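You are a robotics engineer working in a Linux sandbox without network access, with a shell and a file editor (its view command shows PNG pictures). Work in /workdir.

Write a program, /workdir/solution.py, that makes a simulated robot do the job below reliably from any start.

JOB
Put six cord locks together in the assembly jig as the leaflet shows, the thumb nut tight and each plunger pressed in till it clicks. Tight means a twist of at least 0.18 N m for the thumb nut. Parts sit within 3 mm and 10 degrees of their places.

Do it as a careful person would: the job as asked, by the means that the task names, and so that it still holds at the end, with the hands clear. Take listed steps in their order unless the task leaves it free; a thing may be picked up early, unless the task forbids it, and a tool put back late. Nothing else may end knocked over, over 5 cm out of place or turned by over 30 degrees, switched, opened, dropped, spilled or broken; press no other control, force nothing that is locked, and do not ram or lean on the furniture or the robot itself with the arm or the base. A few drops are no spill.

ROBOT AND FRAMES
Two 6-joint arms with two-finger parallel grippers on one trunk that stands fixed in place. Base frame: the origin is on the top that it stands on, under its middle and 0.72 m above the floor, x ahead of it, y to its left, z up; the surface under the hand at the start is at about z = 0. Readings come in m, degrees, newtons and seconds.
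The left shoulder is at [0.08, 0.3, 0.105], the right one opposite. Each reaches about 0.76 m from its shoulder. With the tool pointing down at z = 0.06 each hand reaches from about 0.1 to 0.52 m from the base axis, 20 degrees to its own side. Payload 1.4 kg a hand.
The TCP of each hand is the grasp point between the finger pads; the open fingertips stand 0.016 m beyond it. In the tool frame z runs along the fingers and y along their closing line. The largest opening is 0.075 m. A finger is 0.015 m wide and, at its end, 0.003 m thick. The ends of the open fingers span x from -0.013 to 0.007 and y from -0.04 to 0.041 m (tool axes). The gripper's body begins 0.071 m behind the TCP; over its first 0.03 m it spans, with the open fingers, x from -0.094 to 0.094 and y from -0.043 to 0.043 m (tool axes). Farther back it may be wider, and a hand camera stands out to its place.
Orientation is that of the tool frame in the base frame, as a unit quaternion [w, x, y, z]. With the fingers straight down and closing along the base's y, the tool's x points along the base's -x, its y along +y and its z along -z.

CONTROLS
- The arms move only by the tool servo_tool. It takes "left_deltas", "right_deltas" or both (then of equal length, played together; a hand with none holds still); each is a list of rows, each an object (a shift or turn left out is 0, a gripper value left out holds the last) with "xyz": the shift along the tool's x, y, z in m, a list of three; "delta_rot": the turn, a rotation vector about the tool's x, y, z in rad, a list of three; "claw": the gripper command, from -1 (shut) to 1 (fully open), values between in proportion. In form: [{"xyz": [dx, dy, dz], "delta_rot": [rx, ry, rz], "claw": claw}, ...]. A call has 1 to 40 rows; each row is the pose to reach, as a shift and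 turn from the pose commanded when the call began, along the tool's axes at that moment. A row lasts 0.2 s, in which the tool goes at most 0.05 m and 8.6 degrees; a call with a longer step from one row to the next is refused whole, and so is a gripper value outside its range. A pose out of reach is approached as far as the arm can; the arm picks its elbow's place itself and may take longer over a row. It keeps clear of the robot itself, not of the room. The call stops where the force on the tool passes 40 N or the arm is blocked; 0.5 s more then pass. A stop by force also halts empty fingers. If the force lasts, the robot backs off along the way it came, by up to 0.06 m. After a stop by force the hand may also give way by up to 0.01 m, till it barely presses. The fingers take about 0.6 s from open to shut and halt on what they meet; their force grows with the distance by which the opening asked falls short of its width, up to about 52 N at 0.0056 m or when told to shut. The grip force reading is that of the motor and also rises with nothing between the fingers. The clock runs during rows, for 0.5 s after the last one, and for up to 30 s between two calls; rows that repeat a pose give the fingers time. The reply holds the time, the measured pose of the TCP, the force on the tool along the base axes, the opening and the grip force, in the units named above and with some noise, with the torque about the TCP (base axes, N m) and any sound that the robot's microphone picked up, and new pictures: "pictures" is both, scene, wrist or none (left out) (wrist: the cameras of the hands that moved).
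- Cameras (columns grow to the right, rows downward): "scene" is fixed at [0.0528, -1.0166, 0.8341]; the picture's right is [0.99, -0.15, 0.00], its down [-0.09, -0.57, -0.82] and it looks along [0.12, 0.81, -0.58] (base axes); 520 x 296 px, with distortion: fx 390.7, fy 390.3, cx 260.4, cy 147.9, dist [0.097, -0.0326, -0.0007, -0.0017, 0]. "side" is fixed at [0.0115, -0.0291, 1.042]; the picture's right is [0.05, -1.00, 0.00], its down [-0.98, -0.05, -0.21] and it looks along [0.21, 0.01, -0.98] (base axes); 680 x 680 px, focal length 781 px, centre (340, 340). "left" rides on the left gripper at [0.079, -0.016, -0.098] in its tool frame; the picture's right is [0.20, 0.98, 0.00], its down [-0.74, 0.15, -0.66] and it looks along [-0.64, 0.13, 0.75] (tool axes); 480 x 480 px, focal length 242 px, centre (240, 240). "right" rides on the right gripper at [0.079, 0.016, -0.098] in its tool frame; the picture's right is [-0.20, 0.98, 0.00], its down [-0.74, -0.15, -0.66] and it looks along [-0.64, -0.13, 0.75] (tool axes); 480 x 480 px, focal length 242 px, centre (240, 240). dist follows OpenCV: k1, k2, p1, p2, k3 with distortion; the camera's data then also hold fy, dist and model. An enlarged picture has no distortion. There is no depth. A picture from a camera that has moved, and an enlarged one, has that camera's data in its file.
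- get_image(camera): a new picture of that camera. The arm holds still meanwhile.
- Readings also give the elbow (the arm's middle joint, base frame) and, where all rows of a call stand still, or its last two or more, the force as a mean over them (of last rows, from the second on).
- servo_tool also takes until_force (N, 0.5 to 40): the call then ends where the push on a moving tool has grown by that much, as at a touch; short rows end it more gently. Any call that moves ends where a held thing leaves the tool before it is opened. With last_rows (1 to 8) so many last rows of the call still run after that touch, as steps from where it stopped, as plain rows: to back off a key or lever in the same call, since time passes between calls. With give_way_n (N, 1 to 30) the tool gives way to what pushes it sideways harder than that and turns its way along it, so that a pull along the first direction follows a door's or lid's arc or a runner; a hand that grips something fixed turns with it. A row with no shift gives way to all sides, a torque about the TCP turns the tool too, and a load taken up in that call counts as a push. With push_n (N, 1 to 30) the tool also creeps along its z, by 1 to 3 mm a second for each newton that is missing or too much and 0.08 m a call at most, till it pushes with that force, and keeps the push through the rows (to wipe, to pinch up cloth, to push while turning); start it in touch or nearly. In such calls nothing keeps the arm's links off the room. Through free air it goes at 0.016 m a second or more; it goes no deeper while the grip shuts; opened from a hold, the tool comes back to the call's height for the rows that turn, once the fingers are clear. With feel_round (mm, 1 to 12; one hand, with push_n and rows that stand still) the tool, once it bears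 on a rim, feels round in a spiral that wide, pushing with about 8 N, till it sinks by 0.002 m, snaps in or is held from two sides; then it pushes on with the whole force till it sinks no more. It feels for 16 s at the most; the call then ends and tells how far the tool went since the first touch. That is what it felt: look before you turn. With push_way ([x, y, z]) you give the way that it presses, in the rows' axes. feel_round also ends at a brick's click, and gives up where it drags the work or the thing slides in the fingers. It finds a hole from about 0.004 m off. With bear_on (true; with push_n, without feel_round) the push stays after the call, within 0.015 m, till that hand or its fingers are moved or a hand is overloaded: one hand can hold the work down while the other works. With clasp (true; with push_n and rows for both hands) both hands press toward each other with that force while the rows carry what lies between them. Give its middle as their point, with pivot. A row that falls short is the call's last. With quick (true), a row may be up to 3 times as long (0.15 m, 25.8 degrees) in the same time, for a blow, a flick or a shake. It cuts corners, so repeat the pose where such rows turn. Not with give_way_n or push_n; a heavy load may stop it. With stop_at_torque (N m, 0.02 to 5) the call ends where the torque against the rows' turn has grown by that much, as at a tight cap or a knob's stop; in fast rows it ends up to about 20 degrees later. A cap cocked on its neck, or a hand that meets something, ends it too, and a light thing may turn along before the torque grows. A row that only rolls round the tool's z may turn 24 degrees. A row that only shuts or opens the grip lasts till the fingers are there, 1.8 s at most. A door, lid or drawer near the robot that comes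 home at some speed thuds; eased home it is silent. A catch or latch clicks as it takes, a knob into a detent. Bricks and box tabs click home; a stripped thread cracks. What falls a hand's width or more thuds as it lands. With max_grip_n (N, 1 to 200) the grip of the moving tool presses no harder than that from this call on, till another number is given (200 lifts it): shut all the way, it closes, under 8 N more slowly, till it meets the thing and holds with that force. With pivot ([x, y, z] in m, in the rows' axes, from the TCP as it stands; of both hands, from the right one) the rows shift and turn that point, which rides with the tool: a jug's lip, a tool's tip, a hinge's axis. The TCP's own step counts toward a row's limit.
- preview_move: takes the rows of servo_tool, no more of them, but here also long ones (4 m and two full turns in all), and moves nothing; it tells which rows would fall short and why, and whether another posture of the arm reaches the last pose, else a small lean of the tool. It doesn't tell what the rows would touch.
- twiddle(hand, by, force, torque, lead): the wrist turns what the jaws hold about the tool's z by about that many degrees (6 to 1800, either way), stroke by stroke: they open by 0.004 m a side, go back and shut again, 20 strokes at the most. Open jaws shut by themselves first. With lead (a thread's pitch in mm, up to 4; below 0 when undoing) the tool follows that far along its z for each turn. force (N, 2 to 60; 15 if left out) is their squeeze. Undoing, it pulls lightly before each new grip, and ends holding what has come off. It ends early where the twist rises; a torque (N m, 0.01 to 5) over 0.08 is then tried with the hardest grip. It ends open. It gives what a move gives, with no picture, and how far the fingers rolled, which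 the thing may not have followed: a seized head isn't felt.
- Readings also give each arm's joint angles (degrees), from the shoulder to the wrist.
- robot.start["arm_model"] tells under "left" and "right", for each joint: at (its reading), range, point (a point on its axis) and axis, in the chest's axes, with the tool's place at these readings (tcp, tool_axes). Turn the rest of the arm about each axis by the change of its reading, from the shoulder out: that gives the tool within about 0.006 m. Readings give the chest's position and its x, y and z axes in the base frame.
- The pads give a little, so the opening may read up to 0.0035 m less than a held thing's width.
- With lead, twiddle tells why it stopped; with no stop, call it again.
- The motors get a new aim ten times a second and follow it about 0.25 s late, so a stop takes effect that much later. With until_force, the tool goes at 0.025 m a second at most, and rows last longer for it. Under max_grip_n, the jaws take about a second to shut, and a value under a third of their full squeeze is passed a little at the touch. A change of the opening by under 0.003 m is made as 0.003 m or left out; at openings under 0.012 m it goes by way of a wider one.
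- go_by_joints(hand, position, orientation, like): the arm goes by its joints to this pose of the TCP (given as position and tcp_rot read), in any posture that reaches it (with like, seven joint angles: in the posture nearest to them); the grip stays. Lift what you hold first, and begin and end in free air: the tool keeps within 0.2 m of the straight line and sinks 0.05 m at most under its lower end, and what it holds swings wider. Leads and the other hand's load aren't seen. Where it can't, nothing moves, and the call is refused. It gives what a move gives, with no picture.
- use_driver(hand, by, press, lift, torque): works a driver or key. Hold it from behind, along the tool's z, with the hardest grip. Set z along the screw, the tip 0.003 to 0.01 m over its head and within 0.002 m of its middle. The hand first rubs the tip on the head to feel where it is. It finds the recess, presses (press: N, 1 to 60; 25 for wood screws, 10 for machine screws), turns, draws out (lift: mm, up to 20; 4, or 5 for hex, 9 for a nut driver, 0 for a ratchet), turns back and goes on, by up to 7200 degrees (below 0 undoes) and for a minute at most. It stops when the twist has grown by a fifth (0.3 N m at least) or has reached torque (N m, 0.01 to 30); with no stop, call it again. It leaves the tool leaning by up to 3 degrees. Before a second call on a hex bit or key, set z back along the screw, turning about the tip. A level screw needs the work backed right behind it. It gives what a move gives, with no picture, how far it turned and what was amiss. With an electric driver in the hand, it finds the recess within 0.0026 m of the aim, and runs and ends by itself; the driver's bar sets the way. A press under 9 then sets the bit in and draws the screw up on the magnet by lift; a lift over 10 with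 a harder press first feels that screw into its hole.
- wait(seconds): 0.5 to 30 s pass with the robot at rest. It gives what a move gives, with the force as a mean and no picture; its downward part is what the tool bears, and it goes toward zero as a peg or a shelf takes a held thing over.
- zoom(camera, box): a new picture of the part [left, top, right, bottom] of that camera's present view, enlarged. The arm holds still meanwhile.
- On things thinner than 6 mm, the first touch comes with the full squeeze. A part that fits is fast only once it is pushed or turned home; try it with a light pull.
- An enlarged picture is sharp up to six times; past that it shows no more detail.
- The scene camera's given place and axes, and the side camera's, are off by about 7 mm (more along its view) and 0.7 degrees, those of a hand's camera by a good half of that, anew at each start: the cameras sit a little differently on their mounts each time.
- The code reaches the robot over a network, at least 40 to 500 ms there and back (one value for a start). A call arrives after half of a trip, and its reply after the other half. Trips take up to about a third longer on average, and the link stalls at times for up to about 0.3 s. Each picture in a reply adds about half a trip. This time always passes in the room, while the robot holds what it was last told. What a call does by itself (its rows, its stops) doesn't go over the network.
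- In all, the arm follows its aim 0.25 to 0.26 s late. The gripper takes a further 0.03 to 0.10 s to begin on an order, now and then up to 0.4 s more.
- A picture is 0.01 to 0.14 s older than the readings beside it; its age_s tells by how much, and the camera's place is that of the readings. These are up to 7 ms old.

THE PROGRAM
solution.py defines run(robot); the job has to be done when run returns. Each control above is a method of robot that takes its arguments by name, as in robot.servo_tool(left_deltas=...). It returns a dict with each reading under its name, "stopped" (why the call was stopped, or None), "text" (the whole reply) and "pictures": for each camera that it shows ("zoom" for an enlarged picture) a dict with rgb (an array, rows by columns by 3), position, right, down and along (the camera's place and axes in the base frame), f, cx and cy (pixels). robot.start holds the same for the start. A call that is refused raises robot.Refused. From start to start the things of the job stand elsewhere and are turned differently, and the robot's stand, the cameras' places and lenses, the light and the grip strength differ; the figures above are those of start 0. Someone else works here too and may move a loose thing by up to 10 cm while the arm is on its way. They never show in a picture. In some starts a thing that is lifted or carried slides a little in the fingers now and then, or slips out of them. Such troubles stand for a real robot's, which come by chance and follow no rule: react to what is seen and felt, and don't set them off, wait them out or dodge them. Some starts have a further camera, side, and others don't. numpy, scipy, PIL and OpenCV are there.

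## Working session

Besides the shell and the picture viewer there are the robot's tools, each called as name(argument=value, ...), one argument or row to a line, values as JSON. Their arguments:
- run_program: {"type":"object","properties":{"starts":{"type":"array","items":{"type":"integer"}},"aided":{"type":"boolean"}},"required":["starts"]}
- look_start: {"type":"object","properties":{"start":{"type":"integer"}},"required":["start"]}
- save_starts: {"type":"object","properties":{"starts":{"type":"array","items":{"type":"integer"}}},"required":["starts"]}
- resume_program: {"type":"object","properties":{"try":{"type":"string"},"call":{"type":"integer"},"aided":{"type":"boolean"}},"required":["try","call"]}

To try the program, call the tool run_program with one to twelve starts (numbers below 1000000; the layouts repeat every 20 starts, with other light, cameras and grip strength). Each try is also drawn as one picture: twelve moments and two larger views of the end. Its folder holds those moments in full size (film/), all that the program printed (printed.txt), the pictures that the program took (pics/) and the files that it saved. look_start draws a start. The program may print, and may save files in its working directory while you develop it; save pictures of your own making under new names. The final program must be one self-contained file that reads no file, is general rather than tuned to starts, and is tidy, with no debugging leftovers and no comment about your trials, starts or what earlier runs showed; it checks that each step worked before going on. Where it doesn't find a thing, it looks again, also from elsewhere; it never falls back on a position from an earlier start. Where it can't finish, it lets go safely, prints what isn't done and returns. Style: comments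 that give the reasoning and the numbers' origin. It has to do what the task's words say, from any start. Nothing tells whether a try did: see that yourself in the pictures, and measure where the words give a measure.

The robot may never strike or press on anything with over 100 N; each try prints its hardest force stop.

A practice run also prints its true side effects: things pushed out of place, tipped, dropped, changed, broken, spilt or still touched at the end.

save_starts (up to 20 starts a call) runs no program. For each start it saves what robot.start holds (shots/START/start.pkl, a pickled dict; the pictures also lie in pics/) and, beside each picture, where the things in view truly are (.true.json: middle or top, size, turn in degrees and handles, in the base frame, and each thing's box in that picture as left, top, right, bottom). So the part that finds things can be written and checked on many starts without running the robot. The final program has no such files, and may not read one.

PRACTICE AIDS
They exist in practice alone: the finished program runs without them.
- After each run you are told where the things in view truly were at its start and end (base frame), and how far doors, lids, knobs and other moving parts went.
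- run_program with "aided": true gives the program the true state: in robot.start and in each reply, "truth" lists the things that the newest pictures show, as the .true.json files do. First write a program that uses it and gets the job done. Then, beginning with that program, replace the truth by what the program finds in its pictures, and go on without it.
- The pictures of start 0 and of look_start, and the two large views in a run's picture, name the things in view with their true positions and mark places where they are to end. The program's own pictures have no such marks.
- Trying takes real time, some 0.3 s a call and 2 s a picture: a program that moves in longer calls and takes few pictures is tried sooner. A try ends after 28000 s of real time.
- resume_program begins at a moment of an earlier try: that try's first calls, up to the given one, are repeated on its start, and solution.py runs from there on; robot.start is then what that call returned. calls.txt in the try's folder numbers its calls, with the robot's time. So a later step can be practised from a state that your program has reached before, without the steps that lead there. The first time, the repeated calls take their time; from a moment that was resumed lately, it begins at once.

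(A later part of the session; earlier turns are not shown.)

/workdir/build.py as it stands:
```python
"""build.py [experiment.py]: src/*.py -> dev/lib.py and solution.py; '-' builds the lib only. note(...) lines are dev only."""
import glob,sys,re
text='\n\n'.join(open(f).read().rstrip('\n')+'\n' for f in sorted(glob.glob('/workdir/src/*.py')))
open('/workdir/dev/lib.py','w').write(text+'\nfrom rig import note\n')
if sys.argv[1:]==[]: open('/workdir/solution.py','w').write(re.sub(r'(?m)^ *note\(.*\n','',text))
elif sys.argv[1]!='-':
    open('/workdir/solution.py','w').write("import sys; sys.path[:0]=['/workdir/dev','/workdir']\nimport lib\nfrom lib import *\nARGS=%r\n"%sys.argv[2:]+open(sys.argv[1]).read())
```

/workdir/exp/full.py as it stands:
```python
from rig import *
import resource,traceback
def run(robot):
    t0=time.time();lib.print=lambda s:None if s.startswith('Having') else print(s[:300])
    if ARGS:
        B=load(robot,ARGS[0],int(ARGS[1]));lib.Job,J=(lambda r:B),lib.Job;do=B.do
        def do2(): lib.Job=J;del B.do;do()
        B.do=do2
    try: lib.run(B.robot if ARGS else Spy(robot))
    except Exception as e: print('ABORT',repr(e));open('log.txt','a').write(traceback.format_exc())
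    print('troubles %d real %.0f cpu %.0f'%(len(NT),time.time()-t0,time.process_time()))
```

```bash
cd /workdir && cat src/l_hands.py src/k_bench.py
```

```text
# ---------------------------------------------------------------------------------------------
# Picking up, carrying, lining up, letting go
# ---------------------------------------------------------------------------------------------

DOUBT = 3       # a hand knows its place to about 1.5 mm sideways and 0.5 mm in height
SQUEEZE = {BALL: 20, BAR: 30, NUT: 40, SPRING: 10, PLUNGER: 25}     # N
# How deep a part is in its place when it is let go, and how much too high it may be by then.
ENTRY = {BALL: (6, 5), BAR: (16, 3.5), NUT: (7, 3.5), SPRING: (4.5, 2), PLUNGER: (6, 2.5)}
STIFFNESS = 3       # N for each mm that a hand is pushed off its aim


def raised(poses, height):
    return shift(height * Z) @ poses


def at_height(place, height):
    return raised(place, height - place[2, 3])


def bounding_balls(shape):
    if shape is BAR:
        return np.vstack([beads([x, -133, -5.5], [x, 133, -5.5], 6.5) for x in (-12.5, 0, 12.5)])
    return np.r_[shape.middle, length(shape.points - shape.middle).max()][None]


class Carry:
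    """One hand taking one part from where it lies to where a move lets it go."""

    def __init__(self, bench, part, move):
        self.bench, self.part, self.move = bench, part, move
        self.scene, self.arm, self.shape = bench.scene, move.arm, part.shape
        self.held = None        # the part's pose in the tool's frame
        self.picked_at = None
        self.arm.heard_click = False
        self.offset = np.eye(4)     # what the jig's rims show the hand's reading to be off by

    def opening(self, tool):
        """A gap that shares the room fairly between the part and its neighbours."""
        solids = self.scene.solids([self.part])
        spares = np.arange(3, 13)
        rooms = [self.scene.room(moved(tool, fingers(self.move.width + s)), solids) for s in spares]
        return self.move.width + spares[np.argmax(np.minimum(rooms, spares / 2) + spares / 50)]

    def picture(self, place):
        if self.shape is BAR:
            return self.arm.view()
        return self.arm.close_up(carry(place, self.shape.middle)[0], 42)

    def track(self):
        """Finds the part again below the open hand."""
        view, place = self.picture(self.part.place), self.part.place
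        score, place = (1, place) if self.shape is BAR else match(view, self.shape, [place], 7, DOUBT)[0]
        share, place = settled(view, self.shape, place, DOUBT)
        note('track', score, share, origin(place) - origin(self.part.place), view=(view, self.shape, place))
        if score > .42 and share > .3:
            self.part.place = place
        elif self.scene.sight_room(self.part.middle, view.camera) > 2:     # else something hides it
            raise Trouble(f"the {self.shape.name} isn't where it was")

    def home_in(self, height, within):
        """Backlash swallows part of a small move, so the hand looks again after each."""
        for _ in range(4):
            self.track()
            tool = raised(self.part.place @ self.move.grip, height)
            if length((origin(tool) - origin(self.arm.tool))[:2]) < within:
                break
            self.arm.reach(tool)

    def pick(self):
        arm, part, grip = self.arm, self.part, self.move.grip
        above = arm.joints_for(raised(part.place @ grip, HOVER))
        self.bench.travel(arm, above, self.opening(part.place @ grip))
        self.home_in(HOVER - 4, 1.2)
        arm.reach(raised(part.place @ grip, 2.5), step=8)
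        arm.settle(part.place @ grip, .8)
        self.home_in(0, 1.2)
        note('down', origin(arm.tool) - origin(part.place @ grip))
        held = inverse(arm.tool) @ part.place
        arm.set_fingers(0, SQUEEZE[self.shape])
        self.held = shift(Y * (inverse(grip) - held)[1, 3]) @ held      # the fingers centre it
        self.check_hold()
        self.picked_at = arm.tool
        arm.reach(raised(arm.tool, HOVER))
        self.check_hold()

    def check_hold(self):
        """For a move to a free spot any hold will do."""
        if self.arm.gap < 3 or self.move.last and not -4 < self.arm.gap - self.move.width < 2.5:
            raise Trouble(f"the fingers don't have the {self.shape.name}")

    def fit_hold(self, view, place):
        if self.shape is not BAR:
            place = match(view, self.shape, [place], 4, DOUBT)[0][1]
        spread = [.05, .05, .01] if self.shape is NUT else [1.5, 4, 4]    # the nut's tilt hardly shows
        fit = refine_any_spin if self.move.last else refine
        return fit(view, self.shape, place, spread, DOUBT, view.tool[:3, :3])

    def see_hold(self):
        """Measures how the part sits in the fingers."""
        self.check_hold()
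        view = self.picture(self.arm.tool @ self.held)
        place = view.tool @ self.held
        if self.shape is SPRING:
            # A small lean hardly shows, so another one than before has to match clearly better.
            leans = turn(view.tool[:3, 1], np.array([0, -8, 8, -16, 16, -26, 26]) * DEG, origin(place))
            share, place = max(match(view, SPRING, leans @ place, 4, DOUBT),
                               key=lambda found: found[0] - .25 * tilt_of(inverse(place) @ found[1]))
        else:
            swings = turn(view.tool[:3, 1], np.arange(-90, 91, 15) * DEG, carry(place, HEAD * Z)[0]) @ place
            share, place = self.fit_hold(view, place)
            if self.shape is PLUNGER and share < .6:    # a knock swings it about its round head
                share, place = max((self.fit_hold(view, swing) for swing in swings), key=lambda fit: fit[0])
        note('hold', self.arm.gap, share, carry(inverse(view.tool) @ place - self.held, self.shape.middle)[0], rotation_vector(inverse(view.tool) @ place @ inverse(self.held)) / DEG, view=(view, self.shape, place))
        if share < .3:
            raise Trouble(f'the {self.shape.name} has slid in the fingers')
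        self.held = inverse(view.tool) @ place

    def go_over(self, place):
        load = moved(self.held, bounding_balls(self.shape))
        self.bench.travel(self.arm, self.arm.joints_for(self.tool_for(place)), None, load, [self.part])
        self.check_hold()

    def approach(self, place):
        """Goes to a pose over the jig and measures the hold. A spring or a plunger is measured
        just beside the jig, where neither the bar nor a dark ball lies behind it in the picture."""
        if self.shape not in (SPRING, PLUNGER):
            self.go_over(place)
            self.see_hold()
            return
        stops = shift(np.outer([-45, 45, 0], self.scene.jig[:3, 0])) @ place
        joints = self.arm.joints_for(stops @ inverse(self.held))
        room = arm_room(self.scene, self.scene.solids([self.part]), self.arm, joints, self.arm.gap)
        self.go_over(stops[np.argmax(room.round())])
        self.see_hold()
        if tilt_of(self.held) < 145 * DEG:
            raise Trouble(f'the {self.shape.name} has swung in the fingers')
        self.go_over(place)

    @property
    def place(self):
        return self.offset @ self.arm.tool @ self.held

    def tool_for(self, place):
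        """The hand rights a part that sits askew in the fingers, as far as its joints and the bench allow."""
        planned = pose(inverse(self.move.grip)[:3, :3], origin(self.held))
        holds = np.concatenate([[self.held], between(self.held, planned, 6)])
        tools = inverse(self.offset) @ place @ inverse(holds)
        room = np.minimum(joint_room(self.arm.joints_for(tools)) / DEG - 2.5, headroom(tools))
        return tools[np.minimum(room, 0).argmax()]

    def line_up(self, place):
        """Brings the held part to a pose over the jig, going by the jig's rims in the picture.
        A short last step leaves the joints as they will be on the way down."""
        self.arm.reach(self.tool_for(raised(place, 2)))
        for attempt in range(7):
            self.arm.close_in(self.tool_for(place), max(attempt - 1, 0))
            self.offset = self.bench.calibration.locate(self.arm.view())
            off = origin(self.place) - origin(place)
            note('line', off, rotation_vector(self.place @ inverse(place)) / DEG)
            if length(off[:2]) < .6 and abs(off[2]) < 2:
                break
        self.check_hold()

    def is_at(self, place, slack, free_force):
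        """A hand that presses has given way by more than its joints show, so the force counts too."""
        off = origin(self.place) - origin(place)
        note('at', off, self.arm.force - free_force)
        return length(off[:2]) < 2 and off[2] + (self.arm.force - free_force) / STIFFNESS < slack

    def insert(self):
        """Takes the part into its place in the jig and lets it go there."""
        arm, goal, (depth, slack) = self.arm, self.move.release, ENTRY[self.shape]
        for _ in range(1 if self.shape is NUT else 3):      # a nut that jams tips in the fingers
            self.approach(raised(goal, max(HOVER, depth + 14)))
            self.line_up(raised(goal, depth + 3))
            free_force = arm.force
            # Many small steps shake a part off a rim; the aim lies a little too low, to press.
            arm.send(arm.joints_for(between(arm.tool, raised(self.tool_for(goal), -1.5), 10)))
            if self.shape in (BALL, NUT):
                self.see_hold()
            if self.is_at(goal, slack, free_force):
                self.let_go()
                return
            arm.reach(raised(arm.tool, HOVER))
        raise Trouble(f"the {self.shape.name} doesn't go in")

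    def let_go(self):
        self.part.place, self.held = self.place, None
        self.arm.set_fingers(max(self.opening(self.arm.tool), self.arm.gap + 4))
        self.arm.reach(raised(self.arm.tool, HOVER))

    def set_down(self):
        self.go_over(raised(self.move.release, HOVER))
        with suppress(Trouble):
            self.see_hold()
        tool = self.tool_for(self.move.release)
        lowest = carry(tool @ self.held, self.shape.points)[:, 2].min()
        tool = raised(tool, max(.2 - lowest, -headroom(tool[None])[0]))
        with suppress(Trouble):
            for height in (6, 3, 1.5, 0):
                self.arm.reach(raised(tool, height), step=8)
                if self.arm.lag[2] < -2.5:      # it has touched down early
                    self.arm.ease()
                    break
        self.let_go()

    def give_up(self):
        """Frees the hand. What it has lifted and still holds goes back to where it came from."""
        if self.held is None:
            self.arm.reach(raised(self.arm.tool, HOVER))
            return
        if self.picked_at is not None and self.arm.gap > 3:
            with suppress(Trouble):
                self.arm.reach(raised(self.arm.tool, HOVER))
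                self.go_over(raised(self.picked_at, HOVER) @ self.held)
                self.arm.reach(raised(self.picked_at, 2), step=4)
        self.let_go()
# ---------------------------------------------------------------------------------------------
# Looking round the bench
# ---------------------------------------------------------------------------------------------

# Postures of the left arm (the right one mirrors them) from which its half of the bench is seen
# from several sides. In them and between them it stays 95 mm above the bench and off the stands.
SURVEY = np.array([
    [8, -30, 38, -14, 20, -60], [-42, -10, 34, -6, 28, -74], [-4, -24, 36, -8, 26, -80],
    [-10, 22, 4, -24, 36, -90], [-42, 20, 0, -10, 42, -106], [-56, 40, -38, -6, 8, -52],
    [-74, -2, 24, -8, 10, -54], [-68, -27, 27, -14, 4, 100], [-18, -22, 38, -14, -20, 62],
    [4, -12, 40, -44, -42, 108], [-58, -4, 22, -26, -18, 94], [-34, 38, -38, -6, -8, 110],
    [2, 24, -6, -10, -40, 88], [12, 18, -2, -14, -14, 80]]) * DEG


def find_bar(views):
    blue = top_view(views, map(blueness, views), map_points(2, BAR_HEIGHT))
    score, *place = best_rectangle(blue, 1 - blue, 2, *np.ptp(BAR.points, axis=0)[:2])
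    if score < .2:
        raise Trouble("the keeper bar isn't to be seen")
    return flat(*place, BAR_HEIGHT)


def specks(unlike):
    """How far each small spot stands out from what is around it. The mat shows through a spring."""
    rise = cv2.morphologyEx(smooth(np.minimum(unlike, .3), 1.8), cv2.MORPH_TOPHAT, np.ones((15, 15)))
    return cv2.dilate(rise * (rise == cv2.dilate(rise, disc(9))), disc(3))


class Bench:
    """The two arms and what they know of the bench. One arm works while the other is parked."""

    def __init__(self, robot):
        self.robot = robot
        self.arms = [Arm(robot, hand) for hand in SIDE]
        self.calibration = self.scene = None
        self.surveys = 0
        self.stains = np.zeros(MAP_SIZE[::-1], bool)    # patches that turned out to be no part

    def make_way_for(self, arm):
        for other in self.arms:
            if other is not arm:
                self.park(other)

    def travel(self, arm, joints, gap=None, load=NO_LOAD, without=()):
        """The fingers make the way at the narrower of their present gap and the new one."""
        self.make_way_for(arm)
        if gap and gap < arm.gap - 3:
            arm.set_fingers(gap)
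        arm.follow(plan_way(self.scene, self.scene.solids(without), arm, joints, arm.gap, load), gap)

    def park(self, arm):
        parked = PARKED * arm.mirror
        if abs(arm.joints - parked).max() > 4 * DEG:
            arm.follow(plan_way(self.scene, self.scene.solids(), arm, parked, arm.gap)
                       if self.scene else joint_steps(arm.joints, parked))

    def survey(self, fingertips=None):
        """Pictures of the whole bench. Close-ups of the fingertips go into a dict, if one is given."""
        views = []
        self.surveys += 1       # each takes its close-ups from other postures than the last
        for arm in self.arms:
            self.make_way_for(None)
            for count, joints in enumerate(SURVEY * arm.mirror):
                arm.follow(joint_steps(arm.joints, joints), WIDEST, pictures='wrist')
                views.append(View(arm, arm.reply['pictures'][arm.hand]))
                if fingertips is not None and count % 2 == self.surveys % 2:
                    for side, mark in TIP_MARKS.items():
                        column, row = (views[-1].pixels(carry(views[-1].tool, mark))[0] - 40).round()
                        box = [int(edge) for edge in (column, row, column + 80, row + 80)]
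                        fingertips.setdefault((arm, side), []).append(arm.view(box))
            arm.follow(joint_steps(arm.joints, PARKED * arm.mirror))
        for view in views:
            view.place()        # by the cameras' mounts as they are known now
        return views

    def get_bearings(self):
        fingertips = {}
        views = self.survey(fingertips)
        note('SURVEY', self, views, fingertips)
        self.calibration = Calibration(self.arms, views, fingertips)
        self.calibration.fit()
        scene = Scene(self.calibration.fixtures)
        scene.parts.append(Part(BAR, find_bar(views)))
        scene.map_tall_things(views)
        self.scene = scene
        self.search(views, origin(self.arms[1].tool))
        if self.missing():      # it may have been moved meanwhile
            self.search(self.survey(), origin(scene.jig))

    def face(self, point, side):
        """Turns a hand's camera on a point, as nearly as can be from that side. Returns the arm."""
        for arm in self.arms:
            camera = arm.tool @ arm.mount()
            x, y, z = carry(inverse(camera), point)[0]
            in_picture = abs(x) < .8 * z and -.8 * z < y < -.28 * z     # clear above the fingers
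            if in_picture and sight_cost(self.scene, camera[None], point, side)[0] < 10:
                return arm
        arm, joints = plan_look(self.scene, self.arms, point, side)
        self.travel(arm, joints, WIDEST)
        return arm

    def look(self, point, side=None):
        return self.face(point, side).close_up(point, 46)

    def look_round(self, point):
        views = []
        for side in (None, *unit(np.array([[-1, 1, 1.2], [1, 1, 1.2], [1, -1, 1.2], [-1, -1, 1.2]]))):
            with suppress(Trouble):
                views.append(self.look(point, side))
        return views

    def missing(self):
        return [shape for shape, places in PLACES.items()
                if sum(part.shape is shape for part in self.scene.parts) < len(places)]

    def inspect(self, point, reach=12):
        """Looks closely for a missing part near a point, notes it, and tells whether it was there."""
        scene, floor = self.scene, self.scene.floor(point)
        # On the keeper bar, a dark part stands out from the holes only when seen aslant.
        side = unit(Z + .6 * scene.jig[:3, 1]) if floor > POST_TOP else None
        try:
            view = self.look(np.r_[point[:2], floor + 7], side)
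        except Trouble:
            return False
        shape, place, share = recognise(view, point, floor, WAYS_TO_LIE, reach, scene.credible)
        if shape and scene.floor(Part(shape, place).middle) != floor:
            point = Part(shape, place).middle
            shape, place, share = recognise(view, point, scene.floor(point), [shape], reach, scene.credible)
        if shape is BALL and BALL in self.missing() and (share < .7 or tilt_of(place) > DEG):
            views = self.look_round(origin(place)) or [view]
            place = rolled_ball(views, origin(place))
            note('rolled', origin(place), tilt_of(place) / DEG, self.robot.near('ball', origin(place)), views=(views, BALL, place))
        note('inspect', point, floor, shape and (shape.name, Part(shape, place).middle, tilt_of(place) // DEG, round(share, 2)), view=(view, shape, place))
        if shape in self.missing():
            part = Part(shape, scene.off_walls(shape, place))
            if all(length((part.middle - other.middle)[:2]) > 6
                   for other in scene.parts if other.shape is part.shape):
                scene.parts.append(part)
                return True
        return False

    def inspect_all(self, spots):
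        for spot in spots:
            if self.missing():
                self.inspect(spot)

    def unexplained(self, marked):
        """Points in the marked patches (a 1 mm map) that no known thing accounts for."""
        points, left = map_points(1, 0)[marked], np.zeros(marked.shape, np.uint8)
        left[marked] = beside(self.scene.solids(), points).min(1) > 2.5
        depth = smooth(cv2.distanceTransform(left, cv2.DIST_L2, 5), 1)
        return map_points(1, 0)[(depth > 1.3) & (depth == cv2.dilate(depth, disc(9)))]

    def inspect_patches(self, marked, at):
        """Goes from patch to patch, one arm's side first, as long as parts are missing."""
        marked = marked & ~self.stains
        while self.missing() and len(spots := self.unexplained(marked)):
            at = min(spots, key=lambda spot: length(spot - at) + 300 * (spot[1] * at[1] < 0))
            apart = length(map_points(1, 0) - at)
            marked &= apart > 8
            if not self.inspect(at, 10):
                self.stains |= apart < 10

    def search(self, views, near, everywhere=False):
        """Finds what is missing, the clearest patches first. Steel doesn't show from afar on pale
        things, so the tray's pockets and the jig's tabs are looked at from close by."""
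        scene, points = self.scene, map_points(1, 4)
        x, y = points[..., 0], points[..., 1]
        unlike = least_unlike_mat(views, points)
        # The bench ends just behind the mast, so what runs off the near side of the map is the floor.
        beyond = np.logical_and.accumulate((unlike > .05) & (x < 10), axis=1)
        unlike *= (cv2.dilate(beyond.astype(np.uint8), disc(5)) == 0) & (length(points) > 58)
        scene.parts = [part for part in scene.parts if part.fitted or part.shape is BAR
                       or unlike[length(points - part.middle * [1, 1, 0]) < 6].max(initial=0) > .06]
        if BAR in self.missing():
            scene.parts.append(Part(BAR, find_bar(views)))
        unlike[unlike > .95] = 0
        aside = scene.off_tall_things(points)
        off_plates = (x > 118) | (abs(abs(y) - 300) > 125)
        likely = everywhere | (x > 10) & (x < 540) & off_plates
        self.inspect_patches((unlike > .085) & (aside > 20) & likely, near)
        self.inspect_patches((specks(unlike) > (.018 if everywhere else .035)) & (aside > 3) & likely, near)
        self.inspect_all(carry(scene.fixtures['ball tray'], np.outer(TRAY_POCKETS, Y)))
        self.inspect_all(carry(scene.jig, [[0, -150, 0], [0, 150, 0]]))
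        self.inspect_patches((unlike > .07) & (aside > 3) & likely, near)

    def comb(self):
        """The last resort: a new search, then close-ups all over the jig, the trays and the bar."""
        self.stains[:] = False
        self.search(self.survey(), origin(self.scene.jig), everywhere=True)
        spots = map_points(20, 0).reshape(-1, 3)
        solids = self.scene.solids([part for part in self.scene.parts if part.shape is not BAR])
        spots = spots[beside(solids, spots).min(1) < 12]
        self.inspect_all(sorted(spots, key=lambda spot: spot[0] < 118))     # the arms' plates last

    def find_again(self, part):
        """Looks for a part that was set down or lost: where it should be, then everywhere."""
        self.scene.parts.remove(part)
        if part.shape is BAR or not self.inspect(part.middle, 14):
            self.search(self.survey(), part.middle)
        if part.shape not in self.missing():
            self.scene.parts[-1].failures = part.failures
```

```bash
cd /workdir && W=170 ./lg 052_start4011 435 560 'lag' | head -90; W=170 ./lg 052_start4006 345 420 'lag' | head -60; cat dev/t63.py
```

```text
435 track 0.98 0.69 [-0.67 -0.33 -0.02]
437 track 0.98 0.64 [1.11 -0.87 0.1 ]
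439 track 0.98 0.62 [-0.49 0.53 -0.05]
444 track 0.99 0.71 [0.44 -0.31 0.04]
444 down [-0.35 0.89 -0.53]
449 hold 24.50 0.79 [0.24 -0.2 0.02] [0.02 -0.04 -0. ]
452 line [1.29 -1.31 -0.64] [-0.26 -0.18 -0.33]
454 line [1.2 0.17 0.05] [-0.25 -0.18 0.06]
456 line [-0.32 0.1 -1.11] [-0.02 0.11 0.04]
458 hold 24.50 0.72 [-0.03 0.01 -0. ] [0.02 -0.05 -0. ]
458 at [-1.07 -0.95 4.22] 11.70
469 measure 0.03 [5.94 2.54 -4.44] [-0. 0. -0.]
472 inspect [151.97 -88.3 10.78] 0.00 ('thumb nut', ([150.59, -86.83, 8. ]), (0.0), np.float64(0.62))
472 TROUBLE the thumb nut doesn't go in
472 move thumb nut [150.59 -86.83 8. ] 3.42 right True [-0. 0. 1.]
475 track 0.98 0.70 [0.09 0.57 0.02]
477 track 0.98 0.70 [-0.01 -0.25 -0.01]
481 track 0.98 0.74 [0.37 -0.33 0.02]
481 down [-0.33 0.56 -0.1 ]
485 hold 24.50 0.79 [0.14 -0.16 0.01] [0.01 -0.04 -0. ]
488 line [1.41 -1.23 0.1 ] [-0.21 -0.15 -0. ]
490 line [0.5 -0.96 -0.77] [-0.24 -0.15 -0.01]
492 line [1.13 -0.13 -0.34] [-0.12 -0.24 0.11]
494 line [-0.41 0.72 -0.42] [0.08 0.12 0.05]
496 line [-0.42 0.63 -0.42] [0.07 0.12 0.05]
498 line [-0.21 0.61 -0.31] [0.08 0.13 0.1 ]
500 line [-0.3 0.6 -0.28] [0.08 0.14 0.1 ]
502 hold 24.50 0.76 [-0.07 0.01 -0.01] [0.01 -0.05 -0. ]
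502 at [-0.65 -1.13 4.55] 11.70
512 measure 0.05 [2.51 -0.73 9.21] [-0. -0. -0.]
515 inspect [151.69 -86.48 11.47] 0.00 ('thumb nut', ([150.45, -85.89, 8. ]), (0.0), np.float64(0.59))
515 TROUBLE the thumb nut doesn't go in
515 move thumb nut [150.45 -85.89 8. ] 3.16 right True [-0. 0. 1.]
518 track 0.98 0.54 [-0.07 -0.56 0.03]
522 track 0.99 0.58 [0.75 -0.3 0.05]
522 down [-0.49 0.01 -0.62]
528 hold 24.80 0.77 [-0.49 -0.11 -0.04] [0.02 -0.05 0. ]
531 line [0.68 -0.26 0.53] [-0.22 -0.06 -0.15]
533 line [0.5 -0.38 0.72] [-0.22 -0.07 -0.07]
535 line [0.24 -1.68 -0.76] [-0.25 0.04 -0.12]
537 line [0.65 -0.25 0.33] [0.02 -0.28 -0.13]
539 line [0.97 -0.03 -0.8 ] [0.06 -0.3 0.34]
541 line [-1.48 0.21 -1.4 ] [0.35 0.16 0.51]
543 line [-0.34 1.33 -0.06] [0.46 -0.05 0.05]
545 hold 24.80 0.77 [0.08 -0. 0.01] [0.02 -0.05 0. ]
545 at [-0.3 0.92 -1.27] 1.50
550 measure 0.60 [0.22 0.31 2.18] [0. -0. 0.]
556 stroke 0.02 25.20 False
557 stroke 0.05 25.20 False
345 track 0.92 0.67 [0.29 -1.21 -0.04]
347 track 0.93 0.66 [-0.36 0.1 -0.01]
353 track 0.93 0.69 [0.2 -0.1 0.01]
353 down [-0.26 -0.6 -0.03]
358 hold 24.40 0.79 [-0.71 0.24 -0.06] [-0. -0.04 -0. ]
361 line [0.18 0.49 0.33] [-0.27 0.24 -0.3 ]
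363 hold 24.40 0.52 [-0.03 0.05 -0. ] [0. -0.04 0. ]
363 at [-0.57 1.33 3.67] 14.00
374 measure 0.02 [-6.88 -1.44 3.27] [-0. 0. -0.]
377 inspect [144.54 -46.9 10.53] 0.00 ('thumb nut', ([144.22, -47.85, 8. ]), (0.0), np.float64(0.54))
377 TROUBLE the thumb nut doesn't go in
377 move thumb nut [144.22 -47.85 8. ] 2.98 left True [-0. 0. 1.]
383 track 0.95 0.70 [0.87 0.01 0.06]
386 track 0.95 0.70 [0.09 -0.06 0.01]
395 track 0.97 0.69 [0.14 0.38 0.02]
395 down [-0.24 -0.32 -0.71]
401 hold 24.40 0.78 [0.1 0.19 0. ] [0.01 -0.02 -0. ]
404 line [0.08 0.17 -1.32] [0.24 0.27 -0.13]
406 hold 24.40 0.84 [0.15 0.04 0.01] [-0.01 -0. -0. ]
406 at [0.35 -0.18 -1.58] 3.80
411 measure 0.67 [0.16 -0.21 1.47] [-0. 0. -0.]
418 stroke 0.07 25.20 False
419 stroke 0.07 25.20 False
from d import *
import re
num=lambda s:[float(x) for x in re.findall(r'-?\d+\.?\d*(?:e[-+]\d+)?',s)]
for f in sorted(glob.glob('/workdir/runs/04[2-9]*/log.txt')+glob.glob('/workdir/runs/05*/log.txt')):
    run=f.split('/')[-2];on=False;R=None
    for l in open(f):
        if ' move ' in l: on='thumb nut' in l and 'True' in l;hand='left' if 'left' in l else 'right';holds=[]
        if not on: continue
        if ' hold ' in l: holds.append(num(l))
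        if ' line ' in l: line=num(l)
        if ' at ' in l:
            a=num(l);R=R or replies(run);T=read(R[int(line[0])-1],hand)
            ok=length(np.array(a[1:3]))<2 and a[3]+a[4]/3<3.5
            M=T[:2,:2].T
            print(run[:3],run[9:],hand[0],'ok ' if ok else 'BAD','toolx',T[:2,0].round(1),'hold',np.array(holds[0][3:5]),'line',M@line[1:3],'at',M@a[1:3],a[3:],holds[-1][2])
```

```bash
cd /workdir && cp -r src src_bak_052 && python3 build.py exp/full.py && df -h . | tail -1 && du -sh runs
```

```text
/dev/vda        252G   37G   45G  45% /
34G	runs
```

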